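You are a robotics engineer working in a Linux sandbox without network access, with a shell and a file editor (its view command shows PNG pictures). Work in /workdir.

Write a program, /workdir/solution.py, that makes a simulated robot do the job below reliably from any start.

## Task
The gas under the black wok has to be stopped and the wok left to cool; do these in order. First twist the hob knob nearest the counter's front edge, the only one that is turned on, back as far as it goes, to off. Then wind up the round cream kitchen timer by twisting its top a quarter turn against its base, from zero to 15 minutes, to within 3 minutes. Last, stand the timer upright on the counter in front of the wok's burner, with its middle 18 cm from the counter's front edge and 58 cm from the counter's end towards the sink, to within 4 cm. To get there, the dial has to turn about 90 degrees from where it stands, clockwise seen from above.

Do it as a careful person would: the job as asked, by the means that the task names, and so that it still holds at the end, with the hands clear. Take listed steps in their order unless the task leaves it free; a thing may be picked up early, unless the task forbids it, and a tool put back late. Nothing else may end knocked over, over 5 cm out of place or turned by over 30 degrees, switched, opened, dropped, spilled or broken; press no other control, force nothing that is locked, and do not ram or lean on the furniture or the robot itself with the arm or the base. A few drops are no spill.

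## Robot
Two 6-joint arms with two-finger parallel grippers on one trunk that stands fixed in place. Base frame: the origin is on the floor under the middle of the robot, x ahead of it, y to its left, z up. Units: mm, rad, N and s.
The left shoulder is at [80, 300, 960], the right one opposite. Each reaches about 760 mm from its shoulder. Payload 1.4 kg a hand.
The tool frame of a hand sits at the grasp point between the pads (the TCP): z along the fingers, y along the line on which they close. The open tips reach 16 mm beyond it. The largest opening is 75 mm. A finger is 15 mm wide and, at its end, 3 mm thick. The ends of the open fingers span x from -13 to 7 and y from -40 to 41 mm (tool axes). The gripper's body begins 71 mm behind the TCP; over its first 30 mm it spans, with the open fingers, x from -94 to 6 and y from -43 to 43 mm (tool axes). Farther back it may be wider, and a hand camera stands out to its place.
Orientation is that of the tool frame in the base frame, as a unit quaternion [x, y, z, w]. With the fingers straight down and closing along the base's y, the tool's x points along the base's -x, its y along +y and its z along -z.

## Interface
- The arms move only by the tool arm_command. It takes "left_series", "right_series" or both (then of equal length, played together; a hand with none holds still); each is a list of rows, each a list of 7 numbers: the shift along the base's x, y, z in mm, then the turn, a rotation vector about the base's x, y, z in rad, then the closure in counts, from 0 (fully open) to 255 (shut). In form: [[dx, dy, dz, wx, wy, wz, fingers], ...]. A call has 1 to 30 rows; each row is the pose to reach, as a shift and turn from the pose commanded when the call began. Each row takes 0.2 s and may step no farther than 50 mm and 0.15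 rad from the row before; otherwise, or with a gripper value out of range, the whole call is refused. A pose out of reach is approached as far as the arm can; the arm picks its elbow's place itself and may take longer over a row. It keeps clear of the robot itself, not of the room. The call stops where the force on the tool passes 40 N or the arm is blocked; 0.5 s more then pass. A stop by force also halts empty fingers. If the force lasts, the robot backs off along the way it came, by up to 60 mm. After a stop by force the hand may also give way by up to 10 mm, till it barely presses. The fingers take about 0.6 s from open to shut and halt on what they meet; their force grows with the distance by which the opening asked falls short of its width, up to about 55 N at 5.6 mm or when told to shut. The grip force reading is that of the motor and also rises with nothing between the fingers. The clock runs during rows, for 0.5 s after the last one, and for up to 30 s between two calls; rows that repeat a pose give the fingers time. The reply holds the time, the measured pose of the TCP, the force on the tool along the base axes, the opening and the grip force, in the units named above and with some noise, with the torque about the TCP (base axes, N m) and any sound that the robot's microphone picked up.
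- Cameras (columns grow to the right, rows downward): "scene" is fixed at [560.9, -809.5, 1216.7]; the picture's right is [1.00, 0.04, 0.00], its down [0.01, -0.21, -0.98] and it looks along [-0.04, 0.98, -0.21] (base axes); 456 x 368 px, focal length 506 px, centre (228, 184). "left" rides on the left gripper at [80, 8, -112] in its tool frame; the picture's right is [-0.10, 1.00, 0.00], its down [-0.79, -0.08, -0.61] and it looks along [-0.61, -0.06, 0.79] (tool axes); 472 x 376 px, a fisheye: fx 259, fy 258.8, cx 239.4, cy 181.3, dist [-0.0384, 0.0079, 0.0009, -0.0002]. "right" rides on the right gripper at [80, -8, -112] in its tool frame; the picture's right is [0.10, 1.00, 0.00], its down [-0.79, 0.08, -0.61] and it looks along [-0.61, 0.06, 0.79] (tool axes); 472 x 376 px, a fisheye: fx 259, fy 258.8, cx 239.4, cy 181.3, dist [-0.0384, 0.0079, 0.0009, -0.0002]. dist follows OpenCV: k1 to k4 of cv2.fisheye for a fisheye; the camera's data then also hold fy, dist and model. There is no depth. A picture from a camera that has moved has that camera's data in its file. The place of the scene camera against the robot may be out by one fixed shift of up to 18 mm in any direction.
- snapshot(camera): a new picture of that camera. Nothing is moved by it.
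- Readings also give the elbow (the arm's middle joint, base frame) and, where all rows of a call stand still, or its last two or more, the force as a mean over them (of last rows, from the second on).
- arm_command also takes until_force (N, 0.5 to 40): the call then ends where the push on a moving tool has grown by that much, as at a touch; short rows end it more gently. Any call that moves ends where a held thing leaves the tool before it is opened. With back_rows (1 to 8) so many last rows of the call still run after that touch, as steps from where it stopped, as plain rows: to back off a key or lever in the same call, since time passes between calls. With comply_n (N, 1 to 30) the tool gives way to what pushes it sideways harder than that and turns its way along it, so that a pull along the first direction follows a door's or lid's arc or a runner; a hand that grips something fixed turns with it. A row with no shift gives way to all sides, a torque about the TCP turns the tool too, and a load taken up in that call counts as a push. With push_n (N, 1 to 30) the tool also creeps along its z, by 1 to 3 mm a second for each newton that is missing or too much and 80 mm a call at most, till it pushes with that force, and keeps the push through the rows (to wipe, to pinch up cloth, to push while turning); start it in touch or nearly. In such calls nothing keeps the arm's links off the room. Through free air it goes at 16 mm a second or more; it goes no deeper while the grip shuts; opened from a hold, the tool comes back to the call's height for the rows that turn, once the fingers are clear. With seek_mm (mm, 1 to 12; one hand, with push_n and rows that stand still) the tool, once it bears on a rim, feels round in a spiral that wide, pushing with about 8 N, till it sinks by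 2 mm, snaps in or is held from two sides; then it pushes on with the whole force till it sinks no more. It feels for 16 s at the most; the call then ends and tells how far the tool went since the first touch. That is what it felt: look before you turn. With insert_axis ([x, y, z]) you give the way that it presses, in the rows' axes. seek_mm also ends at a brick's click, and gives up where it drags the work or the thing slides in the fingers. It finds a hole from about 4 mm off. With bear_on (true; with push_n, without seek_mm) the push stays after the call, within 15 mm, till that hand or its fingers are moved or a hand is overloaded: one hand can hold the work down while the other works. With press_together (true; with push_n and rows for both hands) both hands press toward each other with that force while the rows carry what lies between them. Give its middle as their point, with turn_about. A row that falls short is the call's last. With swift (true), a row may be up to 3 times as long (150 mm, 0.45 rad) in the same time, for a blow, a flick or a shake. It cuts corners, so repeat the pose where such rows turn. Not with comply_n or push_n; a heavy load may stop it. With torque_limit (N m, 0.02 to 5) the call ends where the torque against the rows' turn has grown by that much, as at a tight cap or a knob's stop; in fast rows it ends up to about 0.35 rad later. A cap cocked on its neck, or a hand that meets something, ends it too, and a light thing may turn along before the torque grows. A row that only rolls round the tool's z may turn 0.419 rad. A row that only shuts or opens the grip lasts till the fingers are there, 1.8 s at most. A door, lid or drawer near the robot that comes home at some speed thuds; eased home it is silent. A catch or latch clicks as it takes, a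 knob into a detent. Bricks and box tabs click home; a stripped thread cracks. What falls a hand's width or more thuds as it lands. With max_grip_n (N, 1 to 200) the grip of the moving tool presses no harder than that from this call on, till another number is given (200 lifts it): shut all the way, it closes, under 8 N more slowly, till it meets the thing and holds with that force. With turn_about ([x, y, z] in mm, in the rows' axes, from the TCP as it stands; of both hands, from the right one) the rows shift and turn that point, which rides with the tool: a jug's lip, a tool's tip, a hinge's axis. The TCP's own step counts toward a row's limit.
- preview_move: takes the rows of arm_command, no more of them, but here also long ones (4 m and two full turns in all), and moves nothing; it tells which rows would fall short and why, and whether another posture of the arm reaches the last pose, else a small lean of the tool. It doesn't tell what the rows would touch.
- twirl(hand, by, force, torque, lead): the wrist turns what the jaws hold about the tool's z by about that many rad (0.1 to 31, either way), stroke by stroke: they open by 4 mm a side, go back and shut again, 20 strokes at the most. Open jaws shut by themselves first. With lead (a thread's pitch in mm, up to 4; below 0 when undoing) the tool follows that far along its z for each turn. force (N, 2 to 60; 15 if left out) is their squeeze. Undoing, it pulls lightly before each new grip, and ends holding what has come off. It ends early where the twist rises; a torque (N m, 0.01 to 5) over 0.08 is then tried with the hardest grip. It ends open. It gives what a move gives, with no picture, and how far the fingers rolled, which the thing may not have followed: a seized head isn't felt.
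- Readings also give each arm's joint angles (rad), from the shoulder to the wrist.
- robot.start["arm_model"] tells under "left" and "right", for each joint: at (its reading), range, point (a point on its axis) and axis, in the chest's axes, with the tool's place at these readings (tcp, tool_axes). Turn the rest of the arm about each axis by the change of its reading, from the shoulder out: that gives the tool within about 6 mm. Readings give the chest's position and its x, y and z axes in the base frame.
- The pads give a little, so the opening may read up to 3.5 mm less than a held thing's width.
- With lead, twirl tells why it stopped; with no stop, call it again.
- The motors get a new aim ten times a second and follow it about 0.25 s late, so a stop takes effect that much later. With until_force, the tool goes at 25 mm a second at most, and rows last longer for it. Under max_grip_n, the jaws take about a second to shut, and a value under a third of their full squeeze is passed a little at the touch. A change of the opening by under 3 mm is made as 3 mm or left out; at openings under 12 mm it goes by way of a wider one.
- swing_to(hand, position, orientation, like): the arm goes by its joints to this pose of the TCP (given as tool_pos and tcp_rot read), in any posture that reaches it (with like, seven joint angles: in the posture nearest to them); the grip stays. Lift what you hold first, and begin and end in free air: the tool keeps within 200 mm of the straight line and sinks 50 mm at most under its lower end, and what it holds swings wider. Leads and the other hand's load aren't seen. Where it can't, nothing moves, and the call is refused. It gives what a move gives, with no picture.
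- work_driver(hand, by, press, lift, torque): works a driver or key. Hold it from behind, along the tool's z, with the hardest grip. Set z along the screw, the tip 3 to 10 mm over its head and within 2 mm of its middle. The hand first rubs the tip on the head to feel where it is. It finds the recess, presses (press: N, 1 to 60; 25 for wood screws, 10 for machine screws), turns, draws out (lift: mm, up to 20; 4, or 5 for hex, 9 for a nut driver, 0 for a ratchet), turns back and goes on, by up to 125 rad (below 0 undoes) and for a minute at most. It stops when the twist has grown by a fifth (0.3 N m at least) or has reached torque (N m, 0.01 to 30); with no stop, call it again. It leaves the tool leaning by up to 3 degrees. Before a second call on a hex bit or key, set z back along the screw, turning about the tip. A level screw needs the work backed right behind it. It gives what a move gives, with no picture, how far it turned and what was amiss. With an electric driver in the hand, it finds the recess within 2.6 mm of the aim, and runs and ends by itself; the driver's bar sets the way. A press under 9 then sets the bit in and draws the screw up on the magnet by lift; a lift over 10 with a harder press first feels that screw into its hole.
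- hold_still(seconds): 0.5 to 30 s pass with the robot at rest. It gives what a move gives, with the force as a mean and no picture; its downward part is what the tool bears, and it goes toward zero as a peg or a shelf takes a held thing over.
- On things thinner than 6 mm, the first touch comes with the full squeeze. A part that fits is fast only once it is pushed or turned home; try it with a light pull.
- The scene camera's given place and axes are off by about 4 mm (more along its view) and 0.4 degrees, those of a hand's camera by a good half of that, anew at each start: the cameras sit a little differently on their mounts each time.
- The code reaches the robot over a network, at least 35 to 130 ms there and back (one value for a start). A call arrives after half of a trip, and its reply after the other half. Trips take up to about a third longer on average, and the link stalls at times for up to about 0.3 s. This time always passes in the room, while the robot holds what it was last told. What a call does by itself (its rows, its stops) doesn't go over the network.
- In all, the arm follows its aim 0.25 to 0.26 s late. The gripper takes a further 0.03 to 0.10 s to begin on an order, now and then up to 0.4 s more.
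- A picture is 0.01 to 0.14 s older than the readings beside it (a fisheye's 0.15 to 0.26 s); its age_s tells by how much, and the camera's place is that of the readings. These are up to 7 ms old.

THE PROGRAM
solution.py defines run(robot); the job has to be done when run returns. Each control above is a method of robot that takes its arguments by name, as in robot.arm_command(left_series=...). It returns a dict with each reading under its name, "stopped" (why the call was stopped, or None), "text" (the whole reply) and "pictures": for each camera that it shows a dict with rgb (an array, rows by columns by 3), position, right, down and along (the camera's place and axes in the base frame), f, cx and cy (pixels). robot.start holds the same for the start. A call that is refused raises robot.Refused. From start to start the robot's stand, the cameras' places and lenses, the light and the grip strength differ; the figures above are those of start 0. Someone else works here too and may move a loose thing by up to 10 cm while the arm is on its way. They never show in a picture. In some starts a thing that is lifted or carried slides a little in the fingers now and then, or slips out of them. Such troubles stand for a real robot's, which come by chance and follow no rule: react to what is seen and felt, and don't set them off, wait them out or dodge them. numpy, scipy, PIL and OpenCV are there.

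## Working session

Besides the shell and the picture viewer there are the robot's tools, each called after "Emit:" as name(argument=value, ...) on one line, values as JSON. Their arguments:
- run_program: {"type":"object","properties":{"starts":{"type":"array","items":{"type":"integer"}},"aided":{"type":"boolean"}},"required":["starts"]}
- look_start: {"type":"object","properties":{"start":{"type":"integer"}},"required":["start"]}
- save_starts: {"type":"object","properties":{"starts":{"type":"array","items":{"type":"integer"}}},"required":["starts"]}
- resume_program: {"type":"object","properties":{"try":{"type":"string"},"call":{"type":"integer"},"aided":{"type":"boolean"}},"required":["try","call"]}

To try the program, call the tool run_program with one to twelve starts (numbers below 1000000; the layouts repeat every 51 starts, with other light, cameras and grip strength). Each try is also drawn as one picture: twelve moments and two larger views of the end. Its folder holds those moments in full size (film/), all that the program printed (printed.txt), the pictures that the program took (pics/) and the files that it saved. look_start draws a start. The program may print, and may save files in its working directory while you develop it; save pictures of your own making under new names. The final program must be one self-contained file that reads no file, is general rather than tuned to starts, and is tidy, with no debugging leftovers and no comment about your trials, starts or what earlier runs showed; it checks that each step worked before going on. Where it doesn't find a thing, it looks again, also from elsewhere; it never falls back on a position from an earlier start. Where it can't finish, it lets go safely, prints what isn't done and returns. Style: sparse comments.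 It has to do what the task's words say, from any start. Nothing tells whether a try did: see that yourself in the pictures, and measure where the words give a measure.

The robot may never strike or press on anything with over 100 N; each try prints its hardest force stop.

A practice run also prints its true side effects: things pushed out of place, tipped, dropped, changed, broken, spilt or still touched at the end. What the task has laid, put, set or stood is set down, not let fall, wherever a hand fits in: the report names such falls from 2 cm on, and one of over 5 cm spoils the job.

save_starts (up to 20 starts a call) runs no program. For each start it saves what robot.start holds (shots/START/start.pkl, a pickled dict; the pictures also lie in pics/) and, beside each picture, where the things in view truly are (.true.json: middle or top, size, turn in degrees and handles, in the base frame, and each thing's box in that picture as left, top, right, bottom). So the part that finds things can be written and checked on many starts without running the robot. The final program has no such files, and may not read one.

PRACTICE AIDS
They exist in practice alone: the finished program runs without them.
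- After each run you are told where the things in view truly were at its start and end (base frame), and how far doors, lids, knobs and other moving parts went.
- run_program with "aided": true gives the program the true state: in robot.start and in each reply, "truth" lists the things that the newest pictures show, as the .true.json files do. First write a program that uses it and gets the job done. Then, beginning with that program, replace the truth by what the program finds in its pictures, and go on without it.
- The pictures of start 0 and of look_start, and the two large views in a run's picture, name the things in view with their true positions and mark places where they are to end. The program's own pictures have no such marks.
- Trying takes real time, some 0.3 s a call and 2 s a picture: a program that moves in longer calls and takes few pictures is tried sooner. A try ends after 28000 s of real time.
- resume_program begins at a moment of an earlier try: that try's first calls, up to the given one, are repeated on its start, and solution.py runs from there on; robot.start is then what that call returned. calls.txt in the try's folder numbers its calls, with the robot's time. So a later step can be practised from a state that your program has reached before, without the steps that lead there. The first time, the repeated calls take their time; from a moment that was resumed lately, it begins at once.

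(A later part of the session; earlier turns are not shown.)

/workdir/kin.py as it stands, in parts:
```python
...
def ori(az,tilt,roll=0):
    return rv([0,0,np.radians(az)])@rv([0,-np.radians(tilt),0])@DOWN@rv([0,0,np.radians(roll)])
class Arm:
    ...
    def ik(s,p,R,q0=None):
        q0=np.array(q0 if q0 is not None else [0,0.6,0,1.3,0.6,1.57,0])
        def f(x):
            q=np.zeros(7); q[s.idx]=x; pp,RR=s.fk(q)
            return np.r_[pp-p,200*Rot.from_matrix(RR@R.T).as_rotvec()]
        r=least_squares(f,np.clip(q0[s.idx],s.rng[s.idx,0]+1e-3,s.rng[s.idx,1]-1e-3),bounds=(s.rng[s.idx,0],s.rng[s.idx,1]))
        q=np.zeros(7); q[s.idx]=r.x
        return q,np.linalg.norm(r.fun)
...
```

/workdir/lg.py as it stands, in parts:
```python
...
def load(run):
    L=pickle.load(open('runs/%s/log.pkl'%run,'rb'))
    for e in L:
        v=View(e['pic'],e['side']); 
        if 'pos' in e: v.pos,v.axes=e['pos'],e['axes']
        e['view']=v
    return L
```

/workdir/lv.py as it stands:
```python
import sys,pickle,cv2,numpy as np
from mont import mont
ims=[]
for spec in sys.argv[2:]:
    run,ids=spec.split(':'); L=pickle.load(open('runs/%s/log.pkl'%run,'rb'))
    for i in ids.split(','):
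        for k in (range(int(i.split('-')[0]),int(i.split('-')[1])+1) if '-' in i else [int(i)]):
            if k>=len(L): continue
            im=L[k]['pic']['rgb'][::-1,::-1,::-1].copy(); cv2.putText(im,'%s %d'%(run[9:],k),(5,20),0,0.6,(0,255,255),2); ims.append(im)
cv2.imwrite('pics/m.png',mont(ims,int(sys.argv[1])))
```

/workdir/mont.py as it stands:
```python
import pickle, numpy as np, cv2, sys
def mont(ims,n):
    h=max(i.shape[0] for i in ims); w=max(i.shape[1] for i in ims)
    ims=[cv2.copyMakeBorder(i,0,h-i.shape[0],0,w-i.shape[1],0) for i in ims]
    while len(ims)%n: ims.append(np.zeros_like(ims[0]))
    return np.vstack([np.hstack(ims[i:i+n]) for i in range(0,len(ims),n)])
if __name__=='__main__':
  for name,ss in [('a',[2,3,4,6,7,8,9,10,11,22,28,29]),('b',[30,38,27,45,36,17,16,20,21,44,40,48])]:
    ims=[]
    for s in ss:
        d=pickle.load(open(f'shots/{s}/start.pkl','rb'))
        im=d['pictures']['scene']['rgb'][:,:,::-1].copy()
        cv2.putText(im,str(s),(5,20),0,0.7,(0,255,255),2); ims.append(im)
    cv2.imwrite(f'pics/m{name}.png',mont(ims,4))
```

```bash
cd /workdir && python lv.py 4 017_start7:9-16 017_start6:9-20; grep -A200 '== locate_timer' runs/017_start6/detail.txt | cut -c1-170
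```

```text
== locate_timer
  t93 l [-61.    5.4  68.2] [-10.1  -6.1  19.5] 0 -> [381.1, 185.9, 1126.5] F [3.1, -0.1, 3.0] w 75.0 
SNAP 8 left ([540.0, 0.0, 922.0], -90.0, 0) 0.0 0.4
    skew [ 2.   2.  -2.5]
    search 1.07 [539.    0.1 913.7] | 0.99 [536.  245.5 874.9] | 0.94 [ 715.8 -301.7  875.2] | 0.84 [ 712.7 -241.2  900.8]
== face_timer
  t96 l [  62.7 -130.8 -108.9] [-10.6 -14.3  16.4] 0 -> [444.1, 58.0, 1026.9] F [0.4, 0.5, 1.5] w 75.0 
  t97 l [-0.3 -2.9 -9.3] [ 0.   0.8 -0. ] 0 -> [445.0, 54.2, 1015.6] F [-0.1, 0.7, 1.3] w 75.0 
  t98 l [-1.2  0.9  2. ] [ 0.   0.  -0.3] 0 -> [444.4, 53.3, 1015.5] F [1.7, -0.3, 1.0] w 75.0 
SNAP 9 left ([540.0, 0.0, 922.0], -90.0, 0) 0.0 0.4
    skew [ 5.5  1.  -1. ]
    search 1.55 [539.2  -7.1 923.4] | 1.54 [541.   -8.8 922.9] | 1.54 [541.1  -8.6 922.9] | 0.67 [405.3 120.  944.4]
  t99 l [-0.4 -5.4 11.8] [ 0.  -0.1 -0.2] 0 -> [442.4, 49.6, 1022.7] F [-1.2, 3.1, -2.2] w 75.0 
  t100 l [ 1.6 -1.7  4.6] [-0.4 -0.3  0.5] 0 -> [444.3, 47.0, 1031.0] F [-3.1, 2.9, -1.0] w 75.0 
  t101 l [-0.3  0.9 -3.7] [0.2 0.1 0. ] 0 -> [444.1, 45.9, 1030.7] F [1.1, 0.8, 1.5] w 75.0 
SNAP 10 left ([540.0, 0.0, 922.0], -90.0, 0) 0.0 0.4
    skew [ 5.5  2.  -1.5]
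    search 1.68 [537.5  -6.8 922. ] | 1.66 [539.4  -7.9 920.8] | 1.66 [539.5  -8.  921.2] | 1.43 [532.7  -3.8 923.7]
  t104 l [ 42.1 -23.1 -36.9] [ 0.1  0.4 -0.1] 0 -> [482.3, 24.0, 986.7] F [-4.2, 1.7, -0.7] w 75.0 
  t105 l [ 3.9 -1.2  7.1] [-0.6 -0.7 -0.5] 0 -> [487.8, 21.2, 994.7] F [-4.4, 0.8, -1.5] w 75.0 
  t106 l [-1.6  1.6 -0.9] [ 0.2  0.1 -0.1] 0 -> [487.9, 21.5, 995.0] F [-0.5, -0.9, 0.0] w 75.0 
SNAP 11 left ([540.0, 0.0, 922.0], -90.0, 0) 0.0 0.4
    skew [ 5.   1.  -2.5]
    search 1.32 [538.3  -7.8 924.4] | 1.28 [541.7  -9.6 923.5] | 0.38 [572.7 -17.6 920.3] | 0.36 [534.9 -20.2 923.7]
    read_dial 1.0
== carry [453.5 222. ]
  t108 l [ 24.8 -14.5 -17.4] [0.3 0.2 0.2] 0 -> [508.7, 8.8, 976.7] F [-4.2, 2.2, -0.6] w 75.0 
  t109 l [ 4.  -1.8  0.9] [-0.1 -0.4  0.1] 0 -> [514.5, 5.4, 981.4] F [-4.8, 2.5, -1.4] w 75.0 
  t110 l [-1.8  1.6 -3.8] [0.2 0.4 0.3] 0 -> [515.8, 5.0, 982.0] F [-1.0, 1.4, 2.2] w 75.0 
SNAP 12 left ([540.0, 0.0, 922.0], -90.0, 0) 0.0 0.4
    skew [ 5.5  1.5 -2. ]
    search 1.44 [539.5  -8.4 923.9] | 1.32 [538.6  -7.7 924.3] | 0.46 [529.8 -20.6 924.9] | -0.15 [550.9 -15.9 945.6]
  t112 l [ 23.7 -13.4 -23.6] [0.3 0.6 0.2] 0 -> [536.1, -6.1, 953.3] F [-5.1, 2.3, -0.5] w 75.0 
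  t113 l [ 3.4 -2.3  5.1] [-0.7 -0.7 -0.1] 0 -> [539.7, -8.2, 957.4] F [-2.6, 1.7, -0.1] w 75.0 
  t114 l [0 0 0] [0. 0. 0.] 255 -> [538.9, -9.0, 957.4] F [-4.4, 2.5, -0.8] w 61.0 
  t116 l [ 0.  0. 22.] [-0.1  0.1 -0.1] 255 -> [534.9, -5.0, 960.4] F [-3.2, 2.3, -3.6] w 61.0 
  t118 l [ 4. -4. 19.] [-1.5 -2.2 -0.1] 255 -> [539.8, -8.1, 972.7] F [3.2, -2.8, -2.3] w 61.0 
  t119 l [-0.9 -0.9  6.7] [-0.4 -0.9  0.2] 255 -> [539.6, -9.7, 975.5] F [2.5, -0.7, -3.1] w 61.0 
  t123 l [-86.1 231.7   3.9] [-0.4 -0.5 -0.1] 255 -> [457.5, 218.7, 996.1] F [3.0, -0.8, -1.1] w 60.4 
  t124 l [ -4.    3.3 -16.7] [ 2.   1.1 -0.7] 255 -> [450.5, 221.2, 982.6] F [1.4, -1.0, -1.2] w 60.4 
  t125 l [ 3.   0.8 -3.2] [0.3 0.1 0.4] 255 -> [452.1, 221.8, 982.6] F [0.1, -0.1, 0.0] w 60.4 
  t127 l [ -0.  -0. -22.] [0. 0. 0.] 255 -> [451.2, 223.7, 959.0] F [0.1, -1.1, 0.6] w 60.4 
  t128 l [-0. -0. -8.] [0. 0. 0.] 255 -> [453.3, 223.5, 954.6] F [0.1, -0.1, 1.0] w 60.4 
  t130 l [-0. -0. -8.] [0. 0. 0.] 255 -> [457.3, 222.8, 955.0] F [-1.0, 0.9, 2.9] w 60.4 
  t131 l [0 0 0] [0. 0. 0.] 0 -> [457.4, 222.5, 954.7] F [-0.3, -0.5, 2.6] w 74.4 
  t133 l [-51.4  29.9  37.7] [0.1 2.7 0. ] 0 -> [406.3, 253.6, 987.1] F [0.6, -0.7, -0.4] w 74.4 
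== face_timer
  t134 l [  0.4 -18.4  14.6] [-0.6 10.3 19.9] 0 -> [404.6, 235.2, 1000.5] F [-2.1, 1.3, -2.0] w 74.4 
  t135 l [ 2.1 -0.   1.2] [-0.1  0.4  0.4] 0 -> [406.8, 234.7, 1002.0] F [-2.8, 1.0, -2.1] w 74.4 
SNAP 13 left ([456.0, 227.0, 922.0], -92.0, 0) 0.1 0.4
    skew [ 3.   2.5 -2.5]
    search 1.87 [458.6 225.6 917.1] | 0.09 [482.  215.7 936.5] | 0.00 [451.8 227.7 888.3] | -0.07 [436.8 241.4 925.9]
    read_dial 1.5
== twist -95.5 38
  t138 l [51.8 -9.1 30.1] [-5.6 26.  46. ] 0 -> [460.0, 225.2, 1034.1] F [-5.8, 1.6, -3.6] w 74.4 
  t139 l [-1.4  0.4 -2. ] [ 0.2 -0.1 -0.1] 0 -> [460.1, 225.4, 1034.3] F [-0.1, -0.1, 0.6] w 74.4 
  t140 l [-1.5  0.2 -2.2] [ 0.2 -0.1 -0.1] 0 -> [458.8, 225.8, 1027.1] F [4.0, -0.7, 1.9] w 74.4 
SNAP 14 left ([456.0, 227.0, 922.0], -92.0, 0) 0.1 0.4
    skew [ 2.5  3.5 -2.5]
    search 1.34 [459.7 226.6 908.7] | 1.32 [460.1 226.5 908.3] | 0.47 [426.8 197.8 892.8] | 0.27 [471.5 234.4 913.4]
  t142 l [ 0.9  0.8 -3.4] [-0.4 -0.8 -0.1] 0 -> [460.4, 226.4, 1023.1] F [4.3, -1.3, 2.7] w 74.4 
SNAP 15 left ([456.0, 227.0, 922.0], -92.0, 0) 0.1 0.4
    skew [ 2.   3.5 -3. ]
    search 1.40 [460.5 227.  908.6] | 1.40 [460.6 226.9 908.5] | 0.45 [423.1 193.1 914.7] | 0.25 [472.5 234.7 912.5]
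  t143 l [  0.1   0.6 -24.5] [-6.9  7.8 -0.4] 0 -> [459.3, 227.2, 1002.2] F [-8.4, 0.6, -5.4] w 74.4 
  t144 l [ 1.2 -0.2 -3.6] [-0.1  1.2 -0.1] 0 -> [459.8, 227.1, 998.8] F [-6.0, -0.2, -2.1] w 74.4 
SNAP 16 left ([456.0, 227.0, 922.0], -92.0, 0) 0.1 0.4
    skew [ 1.   0.5 -3.5]
    search 1.34 [459.9 226.4 908.6] | 1.33 [459.8 226.4 908.9] | 0.38 [453.7 222.5 924.8] | 0.16 [470.4 232.9 914.3]
  t146 l [  0.1  -0.7 -31.2] [0.  0.1 0.4] 0 -> [460.9, 228.0, 962.3] F [3.1, -1.2, 1.0] w 74.4 
  t148 l [-1.  -1.6  5.3] [-0.1 -0.9  0. ] 0 -> [459.7, 225.9, 966.1] F [7.4, -1.1, 2.9] w 74.4 
  t149 l [0 0 0] [0. 0. 0.] 255 -> [460.0, 226.3, 965.9] F [3.9, -0.2, 0.8] w 60.8 
  t151 l [ -0.  -0. -38.] [0. 0. 0.] 255 -> [456.9, 226.0, 965.3] F [1.8, 0.3, 15.5] w 60.8 
  t156 l [0. 0. 0.] [  0.9  -1.6 -95.5] 255 -> [457.0, 228.3, 964.5] F [-8.5, 0.6, 9.3] w 60.8 
  t158 l [ 0.  0. 32.] [0. 0. 0.] 255 -> [458.4, 227.8, 966.9] F [-7.8, 0.9, -4.5] w 60.8 
  t159 l [0 0 0] [0. 0. 0.] 0 -> [459.5, 227.0, 968.0] F [-4.6, -0.3, -2.1] w 74.8 
  t161 l [ 0.4 -0.6 50.6] [0. 0. 0.] 0 -> [475.1, 223.1, 1017.9] F [0.2, 0.3, -1.3] w 74.8 
  t162 l [-15.2   3.3   0.7] [1.  4.4 0.1] 0 -> [475.2, 223.3, 1017.8] F [-3.9, 1.3, -3.7] w 74.8  left hand out of reach, approached as far as the arm can: row 1 (row 1:
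  t163 l [-15.3   3.1   0.8] [1.  4.4 0. ] 0 -> [471.5, 224.2, 1012.1] F [-0.9, -0.3, -2.7] w 74.8  left hand out of reach, approached as far as the arm can: row 1 (row 1
== face_timer
  t166 l [-104.8   14.9   20.8] [-16.6 -27.5  47.6] 0 -> [350.6, 240.5, 1034.8] F [2.2, 1.2, 2.2] w 74.8 
  t166 l [16.1 -1.4 -1.9] [ 1.8 -2.9  1.7] 0 -> [365.6, 239.3, 1034.9] F [-0.7, 2.1, 1.7] w 74.8 
  t168 l [ 1.1 -0.2 -2. ] [ 0.1  0.6 -0.3] 0 -> [366.3, 239.0, 1031.8] F [-0.1, 0.1, 1.3] w 74.8 
SNAP 17 left ([457.0, 230.0, 922.0], -93.0, 0) 94.0 0.4
    skew [ 3.5  2.  -2. ]
    search 1.37 [460.8 229.3 917.5] | 1.36 [460.2 229.6 917.9] | 0.57 [335.4 200.8 895. ] | 0.57 [360.3 254.5 894.9]
  t169 l [ 1.4  3.1 10. ] [ 0.1  0.1 -0.2] 0 -> [366.4, 241.3, 1039.9] F [-3.3, -1.0, -2.5] w 74.8 
  t170 l [1.3 0.8 1.9] [-0.1 -0.1  0. ] 0 -> [368.6, 242.1, 1041.6] F [-2.2, -1.4, -2.2] w 74.8 
SNAP 18 left ([457.0, 230.0, 922.0], -93.0, 0) 93.7 0.4
    skew [ 3.   3.5 -3. ]
    search 1.27 [455.1 230.5 918.6] | 0.53 [339.3 214.8 910.7] | 0.48 [353.5 253.5 914.6] | 0.43 [357.3 266.4 910.9]
  t172 l [ 36.3  -4.7 -40.2] [-0. -0.  0.] 0 -> [404.7, 236.8, 1004.8] F [0.3, 0.3, 2.4] w 74.8 
  t173 l [ 0.2  0.6 -3.4] [-0.1  0.3 -0.1] 0 -> [405.6, 236.7, 1001.8] F [-0.3, -0.2, 2.1] w 74.8 
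SNAP 19 left ([457.0, 230.0, 922.0], -93.0, 0) 93.4 0.4
    skew [ 3.  3. -3.]
    search 1.68 [459.2 229.3 917. ] | 0.33 [472.9 223.8 941.3] | 0.06 [431.7 233.4 903.3] | -0.03 [444.7 222.7 921.6]
    read_dial 93.5
== carry [543.5 222. ]
  t176 l [ 28.5  -4.  -26.2] [ 0.   0.3 -0.1] 0 -> [431.4, 234.1, 970.5] F [-4.2, 0.4, -2.1] w 74.8 
  t176 l [ 2.7 -1.4  5.1] [-0.1 -1.3  0.1] 0 -> [434.4, 233.6, 973.3] F [-1.0, -0.1, -1.8] w 74.8 
  t178 l [-0.3 -0.9  2.3] [ 0.1 -0.4  0.1] 0 -> [434.4, 232.7, 973.7] F [-0.4, -0.6, -1.6] w 74.8 
SNAP 20 left ([457.0, 230.0, 922.0], -93.0, 0) 93.0 0.4
    skew [ 3.   3.5 -3. ]
    search 1.70 [460.8 228.5 916.8] | 0.88 [460.1 231.2 917.3] | 0.39 [460.1 224.7 917.2] | 0.05 [441.5 231.5 895.6]
  t180 l [ 26.4  -4.2 -22.4] [ 0.2 -0.3  0.1] 0 -> [459.8, 228.4, 956.8] F [-2.8, 0.7, 0.8] w 74.8 
  t181 l [ 1.   0.1 -5.5] [-0.   0.5  0. ] 0 -> [463.1, 228.3, 954.6] F [-1.7, 0.1, 0.0] w 74.8 
  t182 l [-2.3  0.2 -3.3] [ 0.2  0.9 -0. ] 0 -> [462.0, 228.0, 951.7] F [-2.8, 0.0, -0.2] w 74.8 
  t183 l [0 0 0] [0. 0. 0.] 255 -> [461.7, 227.9, 950.4] F [-1.4, -0.3, 0.1] w 60.6 
  t184 l [ 0.  0. 22.] [-0.1  0.   0. ] 255 -> [455.3, 229.6, 955.9] F [-0.5, -0.8, -4.3] w 60.6 
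  t186 l [ 6.4 -1.7 16.5] [-0.5 -2.8 -0.1] 255 -> [458.5, 228.3, 968.1] F [1.5, -0.4, -3.2] w 60.6 
  t187 l [ 3.2 -0.4  4.3] [-0.2 -1.   0.1] 255 -> [462.3, 228.3, 972.7] F [-0.4, -1.0, -3.6] w 60.6 
  t189 l [81.2 -6.3 -0.3] [-0.1  0.  -0.1] 255 -> [545.8, 221.4, 983.3] F [-5.5, 0.6, -3.4] w 60.6 
  t190 l [ -2.3   0.6 -10.9] [ 0.5  1.7 -0.3] 255 -> [544.8, 222.4, 974.3] F [-3.1, 0.6, -1.9] w 60.6 
  t192 l [ -0.  -0. -22.] [0. 0. 0.] 255 -> [545.1, 221.7, 955.0] F [0.8, -1.5, 0.7] w 60.6 
  t193 l [-0. -0. -8.] [0. 0. 0.] 255 -> [549.2, 220.6, 954.9] F [0.6, -0.2, 4.3] w 60.6 
  t194 l [0 0 0] [0. 0. 0.] 0 -> [551.0, 220.8, 954.8] F [-0.7, -0.3, 1.3] w 74.6 
  t196 l [-51.9   6.7  48.5] [0.4 2.1 0.2] 0 -> [500.7, 228.1, 996.7] F [2.6, -0.7, -1.5] w 74.6 
== face_timer
  t197 l [-10.6   0.6  -5.2] [ -3.  -12.4   1.1] 0 -> [490.2, 228.9, 991.5] F [4.0, 0.1, 2.6] w 74.6 
SNAP 21 left ([547.0, 225.0, 922.0], -92.0, 0) 91.1 0.4
    skew [ 3.5  3.5 -2.5]
    search 1.70 [544.5 222.3 922. ] | 0.26 [520.  227.3 900. ] | 0.25 [547.4 214.4 921.9] | -0.01 [502.9 201.8 924.3]
    read_dial 93.0
== withdraw
  t199 l [0 0 0] [0. 0. 0.] 0 -> [490.1, 228.8, 991.4] F [3.3, 1.3, 0.8] w 74.6 
  t200 l [-61.6   8.5  38.6] [0. 0. 0.] 0 -> [430.3, 235.8, 1034.2] F [3.2, -0.3, 1.7] w 74.6 
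  t202 l [-100.3   64.2   15.8] [ 7.2 33.5 -4.2] 0 -> [326.6, 299.8, 1048.1] F [-2.3, -1.0, -2.1] w 74.6 
  t203 r [0 0 0] [0. 0. 0.] 0 -> [295.6, -344.8, 1048.0] F [0.0, -0.5, 0.5] w 74.8 
  t204 r [4.4 4.8 2. ] [ 0.2 -0.3  0.2] 0 -> [297.4, -340.4, 1047.8] F [-0.5, -0.6, -1.3] w 74.8 
```

View /workdir/pics/m.png

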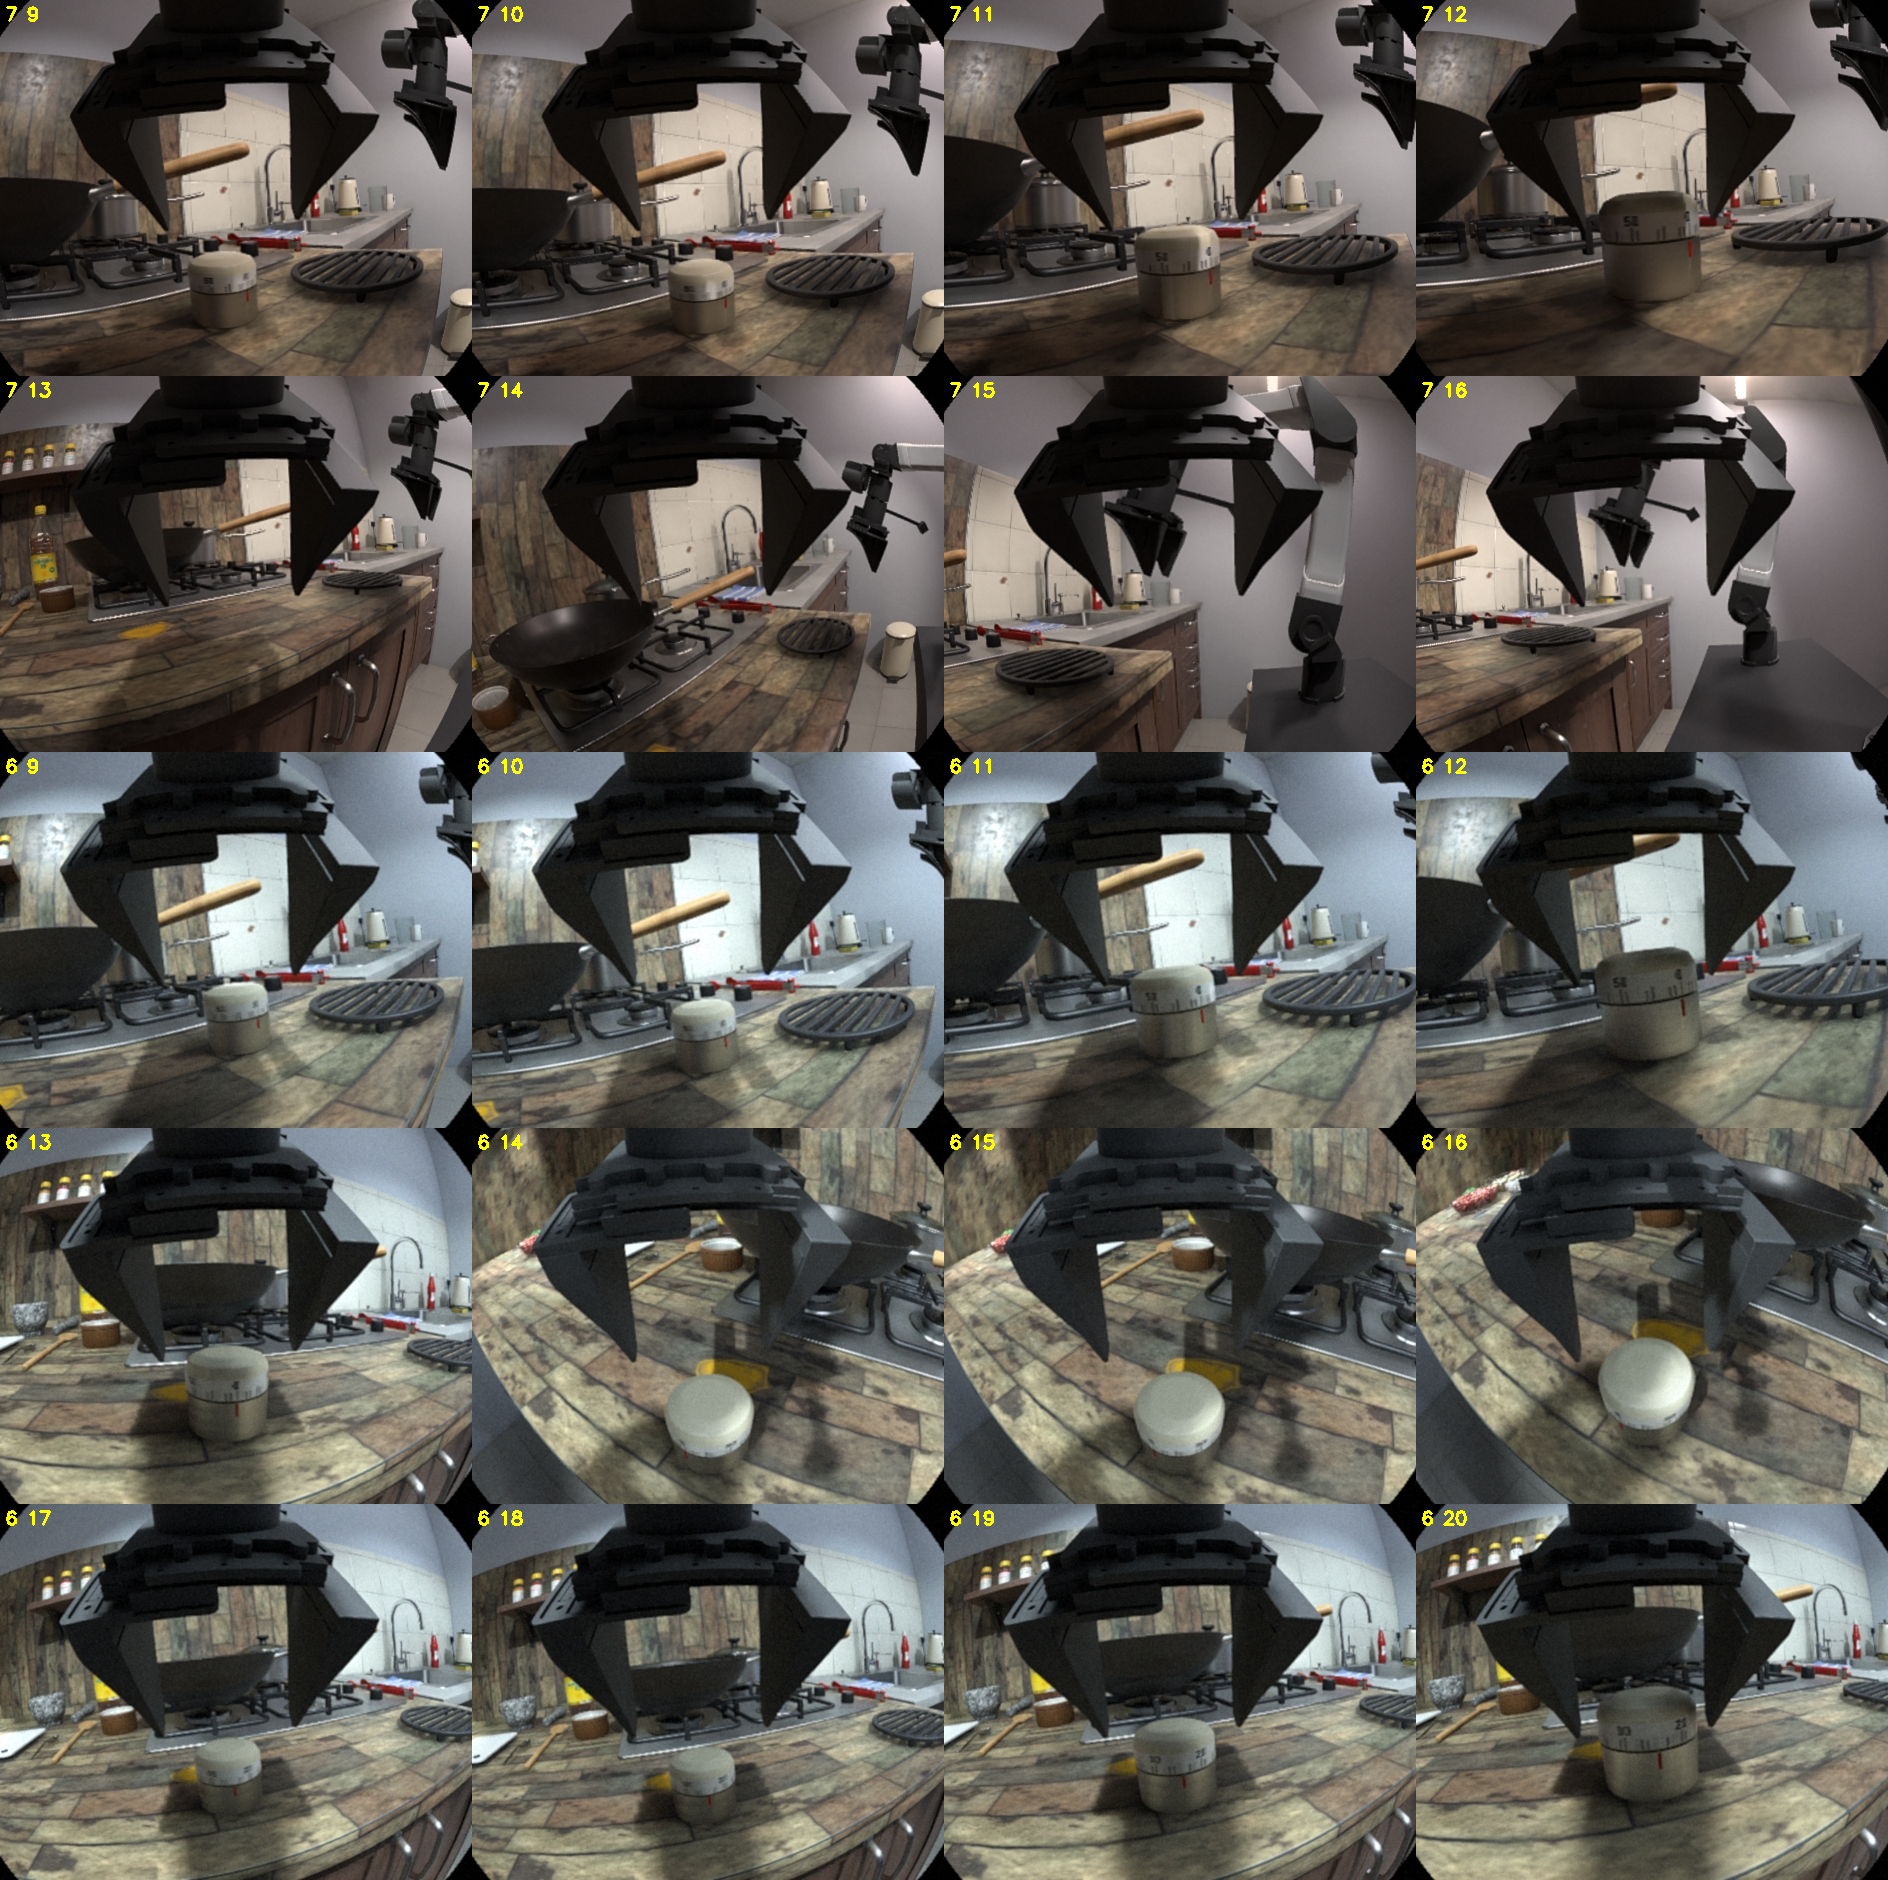

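```bash
cd /workdir && cat kin.py | head -60; python - <<'EOF'
import pickle
L=pickle.load(open('/workdir/runs/017_start6/log.pkl','rb'))
for k,t in L[-1]['known'].items(): print(k,{a:b for a,b in t.items() if a not in('name','box','boxes','picture','camera')})
EOF
grep -B1 -A45 '== turn_knob' runs/017_start6/detail.txt | cut -c1-150
```

```text
import numpy as np, pickle
from scipy.spatial.transform import Rotation as Rot
from scipy.optimize import least_squares
def rv(v): return Rot.from_rotvec(v).as_matrix()
DOWN=np.diag([-1.,1,-1])
def ori(az,tilt,roll=0):
    return rv([0,0,np.radians(az)])@rv([0,-np.radians(tilt),0])@DOWN@rv([0,0,np.radians(roll)])
class Arm:
    def __init__(s,start,h):
        m=start['arm_model'][h]; s.at=np.array(m['at']); s.rng=np.array(m['range']); s.pt=np.array(m['point'])+start['chest position']; s.ax=np.array(m['axis'])
        s.tcp=np.array(m['tcp'])+start['chest position']; s.R=np.array(m['tool_axes']).T
        s.idx=[0,1,3,4,5,6]
    def fk(s,q,pts=False):
        R=np.eye(3); t=np.zeros(3); P=[]
        for i in s.idx:
            P.append(R@s.pt[i]+t)
            Ri=rv(s.ax[i]/np.linalg.norm(s.ax[i])*(q[i]-s.at[i])); t=t+R@(s.pt[i]-Ri@s.pt[i]); R=R@Ri
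        if pts: return P
        return R@s.tcp+t,R@s.R
    def ik(s,p,R,q0=None):
        q0=np.array(q0 if q0 is not None else [0,0.6,0,1.3,0.6,1.57,0])
        def f(x):
            q=np.zeros(7); q[s.idx]=x; pp,RR=s.fk(q)
            return np.r_[pp-p,200*Rot.from_matrix(RR@R.T).as_rotvec()]
        r=least_squares(f,np.clip(q0[s.idx],s.rng[s.idx,0]+1e-3,s.rng[s.idx,1]-1e-3),bounds=(s.rng[s.idx,0],s.rng[s.idx,1]))
        q=np.zeros(7); q[s.idx]=r.x
        return q,np.linalg.norm(r.fun)
if __name__=='__main__':
    st=pickle.load(open('shots/0/start.pkl','rb'))
    A={h:Arm(st,h) for h in['left','right']}
    def table(h,p,azs,tilts):
        print(h,p,' az:',azs)
        for t in tilts:
            row=[]
            for az in azs:
                q,e=A[h].ik(np.array(p,float),ori(az,t))
                row.append('%5.2f'%q[3] if e<1 else '  -  ')
            print('%3d'%t,' '.join(row))
    table('right',[705,-205,932],range(-32,49,8),range(40,61,4))
    table('right',[655,-205,932],range(-40,57,8),range(30,55,4))
    table('left',[540,0,953],range(-72,9,8),range(25,56,5))
    table('left',[450,200,953],range(-90,91,15),range(0,31,10))
hob front left knob {'centre': [705.0, -205.0, 925.0], 'handles': [[705.0, -205.0, 928.0]], 'moves': 'turns', 'axis': [0.0, 0.0, -1.0], 'pivot': [705.0, -205.0, 911.0], 'now': 0.4, 'shut_open': [0.0, 160.0]}
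dial {'centre': [547.0, 225.0, 953.0], 'moves': 'turns', 'axis': [0.0, 0.0, -1.0], 'pivot': [547.0, 225.0, 944.0], 'now': 91.1, 'shut_open': [0.0, 355.0]}
kitchen timer {'centre': [547.0, 225.0, 922.0], 'size': [62.0, 62.0, 34.0], 'yaw': -92.0, 'tilt': 0, 'foot_top_z': [905.0, 939.0]}
counter before the hob {'top': [480.0, 130.0, 905.0], 'size': [400.0, 220.0], 'yaw': -90.0}
trivet {'centre': [467.0, -162.0, 914.0], 'size': [180.0, 180.0, 18.0], 'yaw': -87.0, 'tilt': 0, 'foot_top_z': [905.0, 923.0]}
right pan cupboard door {'centre': [404.0, -165.0, 511.0], 'handles': [[355.0, -38.0, 747.0]], 'moves': 'turns', 'axis': [0.0, 0.0, 1.0], 'pivot': [395.0, -328.0, 509.0], 'now': 0.0, 'shut_open': [0.0, 108.0]}
left pan cupboard door {'centre': [404.0, 163.0, 511.0], 'handles': [[355.0, 36.0, 747.0]], 'moves': 'turns', 'axis': [0.0, 0.0, -1.0], 'pivot': [395.0, 327.0, 509.0], 'now': 0.0, 'shut_open': [0.0, 108.0]}
tongs {'centre': [786.0, -290.0, 920.0], 'size': [269.0, 45.0, 30.0], 'yaw': 0.0, 'tilt': 0, 'foot_top_z': [905.0, 935.0], 'handles': [[754.0, -305.0, 920.0]]}
hob back left knob {'centre': [825.0, -205.0, 925.0], 'handles': [[825.0, -205.0, 928.0]], 'moves': 'turns', 'axis': [0.0, 0.0, -1.0], 'pivot': [825.0, -205.0, 911.0], 'now': 0.0, 'shut_open': [0.0, 160.0]}
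dish cloth {'centre': [840.0, -450.0, 913.0], 'corners': [[914.0, -522.0, 914.0], [916.0, -374.0, 912.0], [767.0, -375.0, 911.0], [763.0, -526.0, 915.0]], 'top_z': 926.0, 'own_corners': [[763.0, -526.0, 915.0], [770.0, -527.0, 918.0], [769.0, -522.0, 919.0], [766.0, -519.0, 920.0]], 'lies_open': 0.27}
hob back right knob {'centre': [945.0, -205.0, 925.0], 'handles': [[945.0, -205.0, 928.0]], 'moves': 'turns', 'axis': [0.0, 0.0, -1.0], 'pivot': [945.0, -205.0, 911.0], 'now': 0.0, 'shut_open': [0.0, 160.0]}
saucepan {'centre': [980.0, -97.0, 1002.0], 'size': [344.0, 178.0, 97.0], 'yaw': -115.0, 'tilt': 0, 'foot_top_z': [953.0, 1050.0], 'handles': [[934.0, -196.0, 1038.0]]}
wok {'centre': [725.0, 145.0, 1020.0], 'size': [545.0, 320.0, 134.0], 'yaw': -122.0, 'tilt': 0, 'foot_top_z': [953.0, 1087.0], 'handles': [[619.0, -24.0, 1063.0], [867.0, 373.0, 1042.0]]}
saucepan lid {'centre': [1015.0, -22.0, 1068.0], 'size': [180.0, 180.0, 58.0], 'yaw': -115.0, 'tilt': 0, 'foot_top_z': [1039.0, 1098.0], 'handles': [[1015.0, -22.0, 1092.0]]}
hob front right knob {'centre': [1065.0, -205.0, 925.0], 'handles': [[1065.0, -205.0, 928.0]], 'moves': 'turns', 'axis': [0.0, 0.0, -1.0], 'pivot': [1065.0, -205.0, 911.0], 'now': 0.0, 'shut_open': [0.0, 160.0]}
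salt dish {'centre': [815.0, 410.0, 928.0], 'size': [90.0, 88.0, 46.0], 'yaw': -90.0, 'tilt': 0, 'foot_top_z': [905.0, 951.0]}
wooden spoon {'centre': [775.0, 510.0, 913.0], 'size': [299.0, 48.0, 16.0], 'yaw': 3.0, 'tilt': 0, 'foot_top_z': [905.0, 921.0], 'handles': [[716.0, 507.0, 911.0]]}
teaspoon {'centre': [730.0, 580.0, 912.0], 'size': [140.0, 29.0, 14.0], 'yaw': -4.0, 'tilt': 0, 'foot_top_z': [905.0, 919.0], 'handles': [[711.0, 581.0, 912.0]]}
    find_front_knob [ 703.5 -207.   910. ]
== turn_knob
  t13 r [ 86.2  21.5 -69.8] [  0.7 -16.8  -3.7] 0 -> [633.1, -208.8, 989.6] F [4.9, 0.1, 2.3] w 75.0 
SNAP 2 right ([540.0, 0.0, 922.0], -90.0, 0) 0.0 90.0
    skew [ 3.  -0.5 -2. ]
    search 1.57 [ 707.  -206.4  904.6] | 1.45 [ 703.6 -206.4  906.6] | 1.30 [ 704.8 -206.7  900.8] | 1.05 [ 703.1 -206.7  896.4]
  t15 r [ 42.4   1.8 -36.4] [-0.1  0.1 -0.3] 0 -> [674.1, -203.5, 952.3] F [-6.7, -2.0, -1.3] w 75.0 
  t16 r [ 1.4 -3.5  0.9] [ 0.2 -0.1 -0. ] 0 -> [675.4, -205.5, 952.7] F [-7.1, -1.1, -0.9] w 75.0 
SNAP 3 right ([540.0, 0.0, 922.0], -90.0, 0) 0.0 90.0
    skew [ 3.  -0.5 -2.5]
    search 1.52 [ 706.1 -208.3  907.3] | 1.37 [ 706.9 -208.4  906.1] | 1.36 [ 703.5 -208.3  908.7] | 1.02 [ 700.4 -207.7  906.4]
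  t18 r [ 30.7  -2.8 -21.4] [-0.1 -0.1 -0.1] 0 -> [708.6, -208.8, 933.7] F [-9.3, -1.7, -1.1] w 75.0 
  t19 r [-2.5  0.5 -2.4] [-0.4  0.3  0.3] 0 -> [707.0, -208.8, 928.9] F [2.9, 0.2, 0.6] w 75.0 
  t20 r [-0.9  0.5  2.4] [ 0.1 -0.1  0. ] 0 -> [706.7, -209.0, 928.4] F [4.7, -0.2, 1.9] w 75.0 
SNAP 4 right ([540.0, 0.0, 922.0], -90.0, 0) 0.0 90.0
    skew [ 3.  -0.5 -2.5]
    search 1.51 [ 703.5 -206.8  909.1] | 0.82 [ 705.2 -206.6  906.2] | 0.78 [ 706.7 -206.4  911.5] | 0.48 [ 700.  -207.3  899.1]
  t21 r [-3.2  2.2  4.7] [-0.  -0.2 -0. ] 0 -> [704.6, -206.9, 927.0] F [-3.3, -0.2, -2.5] w 75.0 
  t22 r [-1.1  0.1  6.1] [ 0.1 -0.5 -0.2] 0 -> [701.5, -207.6, 929.8] F [5.6, 0.7, -1.1] w 75.0 
  t23 r [2.  0.8 3.3] [ 0.3 -0.6 -0. ] 0 -> [701.3, -207.7, 930.6] F [1.1, -0.3, -2.4] w 75.0 
  t27 r [0 0 0] [0. 0. 0.] 255 -> [701.7, -205.0, 933.0] F [8.9, 1.4, 0.5] w 35.2 
  t31 r [0. 0. 0.] [ 0.  0. 30.] 255 -> [704.3, -207.8, 933.0] F [-3.2, 1.3, 0.1] w 35.0 
  t33 r [0 0 0] [0. 0. 0.] 0 -> [703.5, -205.9, 933.4] F [1.8, -0.1, -2.5] w 75.0 
  t34 r [ 0.  -0.9 -0.3] [ -0.    0.6 -29.1] 0 -> [701.4, -209.2, 935.7] F [-3.5, -1.2, -1.1] w 75.0 
  t35 r [ 2.1  2.4 -2.6] [-0.1 -0.4 -0.9] 0 -> [702.3, -206.3, 938.0] F [6.2, 1.0, 0.6] w 75.0 
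  t36 r [ 1.2 -0.5 -4.9] [ 0.3  0.2 -0.4] 0 -> [703.2, -206.7, 938.4] F [-5.0, -1.7, -1.4] w 75.0 
  t40 r [0 0 0] [0. 0. 0.] 255 -> [705.3, -204.7, 938.2] F [-5.5, -0.9, 0.3] w 34.2 
  t44 r [0. 0. 0.] [ 0.  0. 30.] 255 -> [707.6, -205.9, 938.2] F [-7.7, 1.6, 0.3] w 34.0 
  t45 r [0 0 0] [0. 0. 0.] 0 -> [705.3, -205.6, 937.6] F [-2.9, 0.7, 0.3] w 74.8 
  t47 r [-1.8 -1.2 -4.5] [ -0.2   0.9 -28.9] 0 -> [707.1, -217.7, 927.2] F [9.5, -0.7, 1.1] w 74.8 
  t48 r [-3.6 10.9  5.9] [ 0.8  0.  -0.4] 0 -> [703.0, -196.3, 928.3] F [8.6, 1.0, -1.2] w 74.8 
  t50 r [  0.5 -10.5   4.8] [-0.4 -0.1 -0.6] 0 -> [700.5, -202.0, 927.9] F [1.5, 0.8, -1.9] w 74.8 
  t53 r [0 0 0] [0. 0. 0.] 255 -> [699.8, -205.6, 929.9] F [2.3, 1.0, 0.6] w 35.6 
  t57 r [0. 0. 0.] [ 0.  0. 30.] 255 -> [702.3, -208.7, 929.7] F [-16.1, -0.6, 0.0] w 35.2 
  t58 r [0 0 0] [0. 0. 0.] 0 -> [699.9, -205.3, 930.5] F [-2.2, 1.0, -1.6] w 75.0  heard: click
  t60 r [ 3.6 -1.5  2.6] [ -0.2  -1.3 -29.4] 0 -> [703.1, -209.0, 933.8] F [-2.6, -0.3, -1.8] w 75.0 
  t61 r [ 0.4  2.2 -0.7] [ 0.5 -0.3 -0.4] 0 -> [704.3, -207.4, 933.9] F [7.7, 1.7, 0.8] w 75.0 
  t64 r [0 0 0] [0. 0. 0.] 255 -> [704.7, -205.1, 935.0] F [1.9, 0.3, -0.2] w 34.8 
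  t66 r [0. 0. 0.] [ 0.  0. 30.] 255 -> [706.8, -205.7, 934.8] F [-10.9, -2.4, -0.2] w 34.2 stopped in row 4 (right hand): the torque grew by the amou
  t67 r [0 0 0] [0. 0. 0.] 0 -> [706.7, -205.5, 935.2] F [-1.5, -0.1, -0.8] w 75.0 
  t68 r [-3.2 -1.3 -2.1] [ 0.1  1.4 -6.1] 0 -> [702.7, -210.0, 932.5] F [-9.2, -2.5, -2.5] w 75.0 
  t69 r [0.8 3.2 0.6] [-0.2  0.1 -0.2] 0 -> [703.4, -205.3, 939.2] F [-8.9, -2.1, -2.2] w 75.0 
  t70 r [ 0.1 -1.5 -6.1] [-0.1  0.3 -0.2] 0 -> [704.4, -205.5, 937.1] F [-1.2, -0.4, 1.1] w 75.0 
  t74 r [0 0 0] [0. 0. 0.] 255 -> [703.8, -204.2, 931.7] F [-7.6, -1.9, -0.8] w 35.2 
  t75 r [0. 0. 0.] [ 0.  0. 30.] 255 -> [705.6, -205.6, 931.9] F [-3.5, -1.1, -1.9] w 34.8 stopped in row 3 (right hand): the torque grew by the amoun
  t76 r [0 0 0] [0. 0. 0.] 0 -> [705.3, -205.4, 931.5] F [2.1, 0.6, -0.1] w 74.8 
  t78 r [-1.8 -1.4  1.6] [ 0.9  0.1 -3.7] 0 -> [704.4, -207.7, 931.1] F [2.9, 0.2, 0.4] w 74.8 
```

```bash
cd /workdir && python - <<'EOF'
from kin import *
st=pickle.load(open('shots/0/start.pkl','rb'))
A=Arm(st,'right'); print(A.rng)
def table(p,azs,tilts):
    print(p,' az:',list(azs))
    for t in tilts:
        row=[]
        for az in azs:
            q,e=A.ik(np.array(p,float),ori(az,t))
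            row.append('%5.2f/%5.2f'%(q[3],q[4]) if e<1 else '     -     ')
        print('%3d'%t,' '.join(row))
table([708,-205,932],range(0,49,8),range(44,59,2))
table([658,-205,932],range(0,49,8),range(36,50,4))
table([658,-255,932],range(0,49,8),range(36,50,4))
EOF
```

```text
[[-2.58309  3.01942]
 [-1.53589  2.05949]
 [ 0.       0.     ]
 [ 0.03491  3.05433]
 [-1.53589  1.53589]
 [ 0.03491  3.10669]
 [-2.05949  2.05949]]
[708, -205, 932]  az: [0, 8, 16, 24, 32, 40, 48]
 44      -           -           -           -           -           -           -     
 46      -           -           -           -           -           -           -     
 48  0.39/ 0.75  0.45/ 0.71  0.40/ 0.75      -           -           -           -     
 50  0.62/ 0.59  0.65/ 0.57  0.63/ 0.59  0.52/ 0.66      -           -           -     
 52  0.76/ 0.48  0.78/ 0.46  0.76/ 0.48  0.69/ 0.54  0.52/ 0.65      -           -     
 54  0.86/ 0.39  0.88/ 0.37  0.87/ 0.38  0.80/ 0.43  0.68/ 0.53  0.39/ 0.73      -     
 56  0.95/ 0.30  0.97/ 0.28  0.96/ 0.29  0.90/ 0.34  0.79/ 0.43  0.60/ 0.58      -     
 58  1.03/ 0.21  1.05/ 0.20  1.03/ 0.21  0.98/ 0.26  0.89/ 0.34  0.72/ 0.47  0.24/ 0.79
[658, -205, 932]  az: [0, 8, 16, 24, 32, 40, 48]
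 36      -       0.24/ 1.08      -           -           -           -           -     
 40  0.72/ 0.77  0.74/ 0.75  0.73/ 0.77  0.67/ 0.81  0.55/ 0.90  0.24/ 1.10      -     
 44  0.94/ 0.58  0.96/ 0.57  0.95/ 0.58  0.91/ 0.62  0.83/ 0.69  0.69/ 0.80  0.39/ 1.01
 48  1.11/ 0.42  1.12/ 0.40  1.11/ 0.41  1.07/ 0.45  1.01/ 0.52  0.90/ 0.62  0.72/ 0.78
[658, -255, 932]  az: [0, 8, 16, 24, 32, 40, 48]
 36  0.50/ 0.96  0.50/ 0.96  0.43/ 1.00      -           -           -           -     
 40  0.82/ 0.72  0.82/ 0.72  0.78/ 0.75  0.71/ 0.81  0.58/ 0.91      -           -     
 44  1.01/ 0.55  1.01/ 0.54  0.99/ 0.57  0.93/ 0.62  0.83/ 0.71  0.67/ 0.85  0.24/ 1.14
 48  1.17/ 0.39  1.17/ 0.39  1.14/ 0.41  1.09/ 0.46  1.01/ 0.55  0.87/ 0.67  0.66/ 0.86
```

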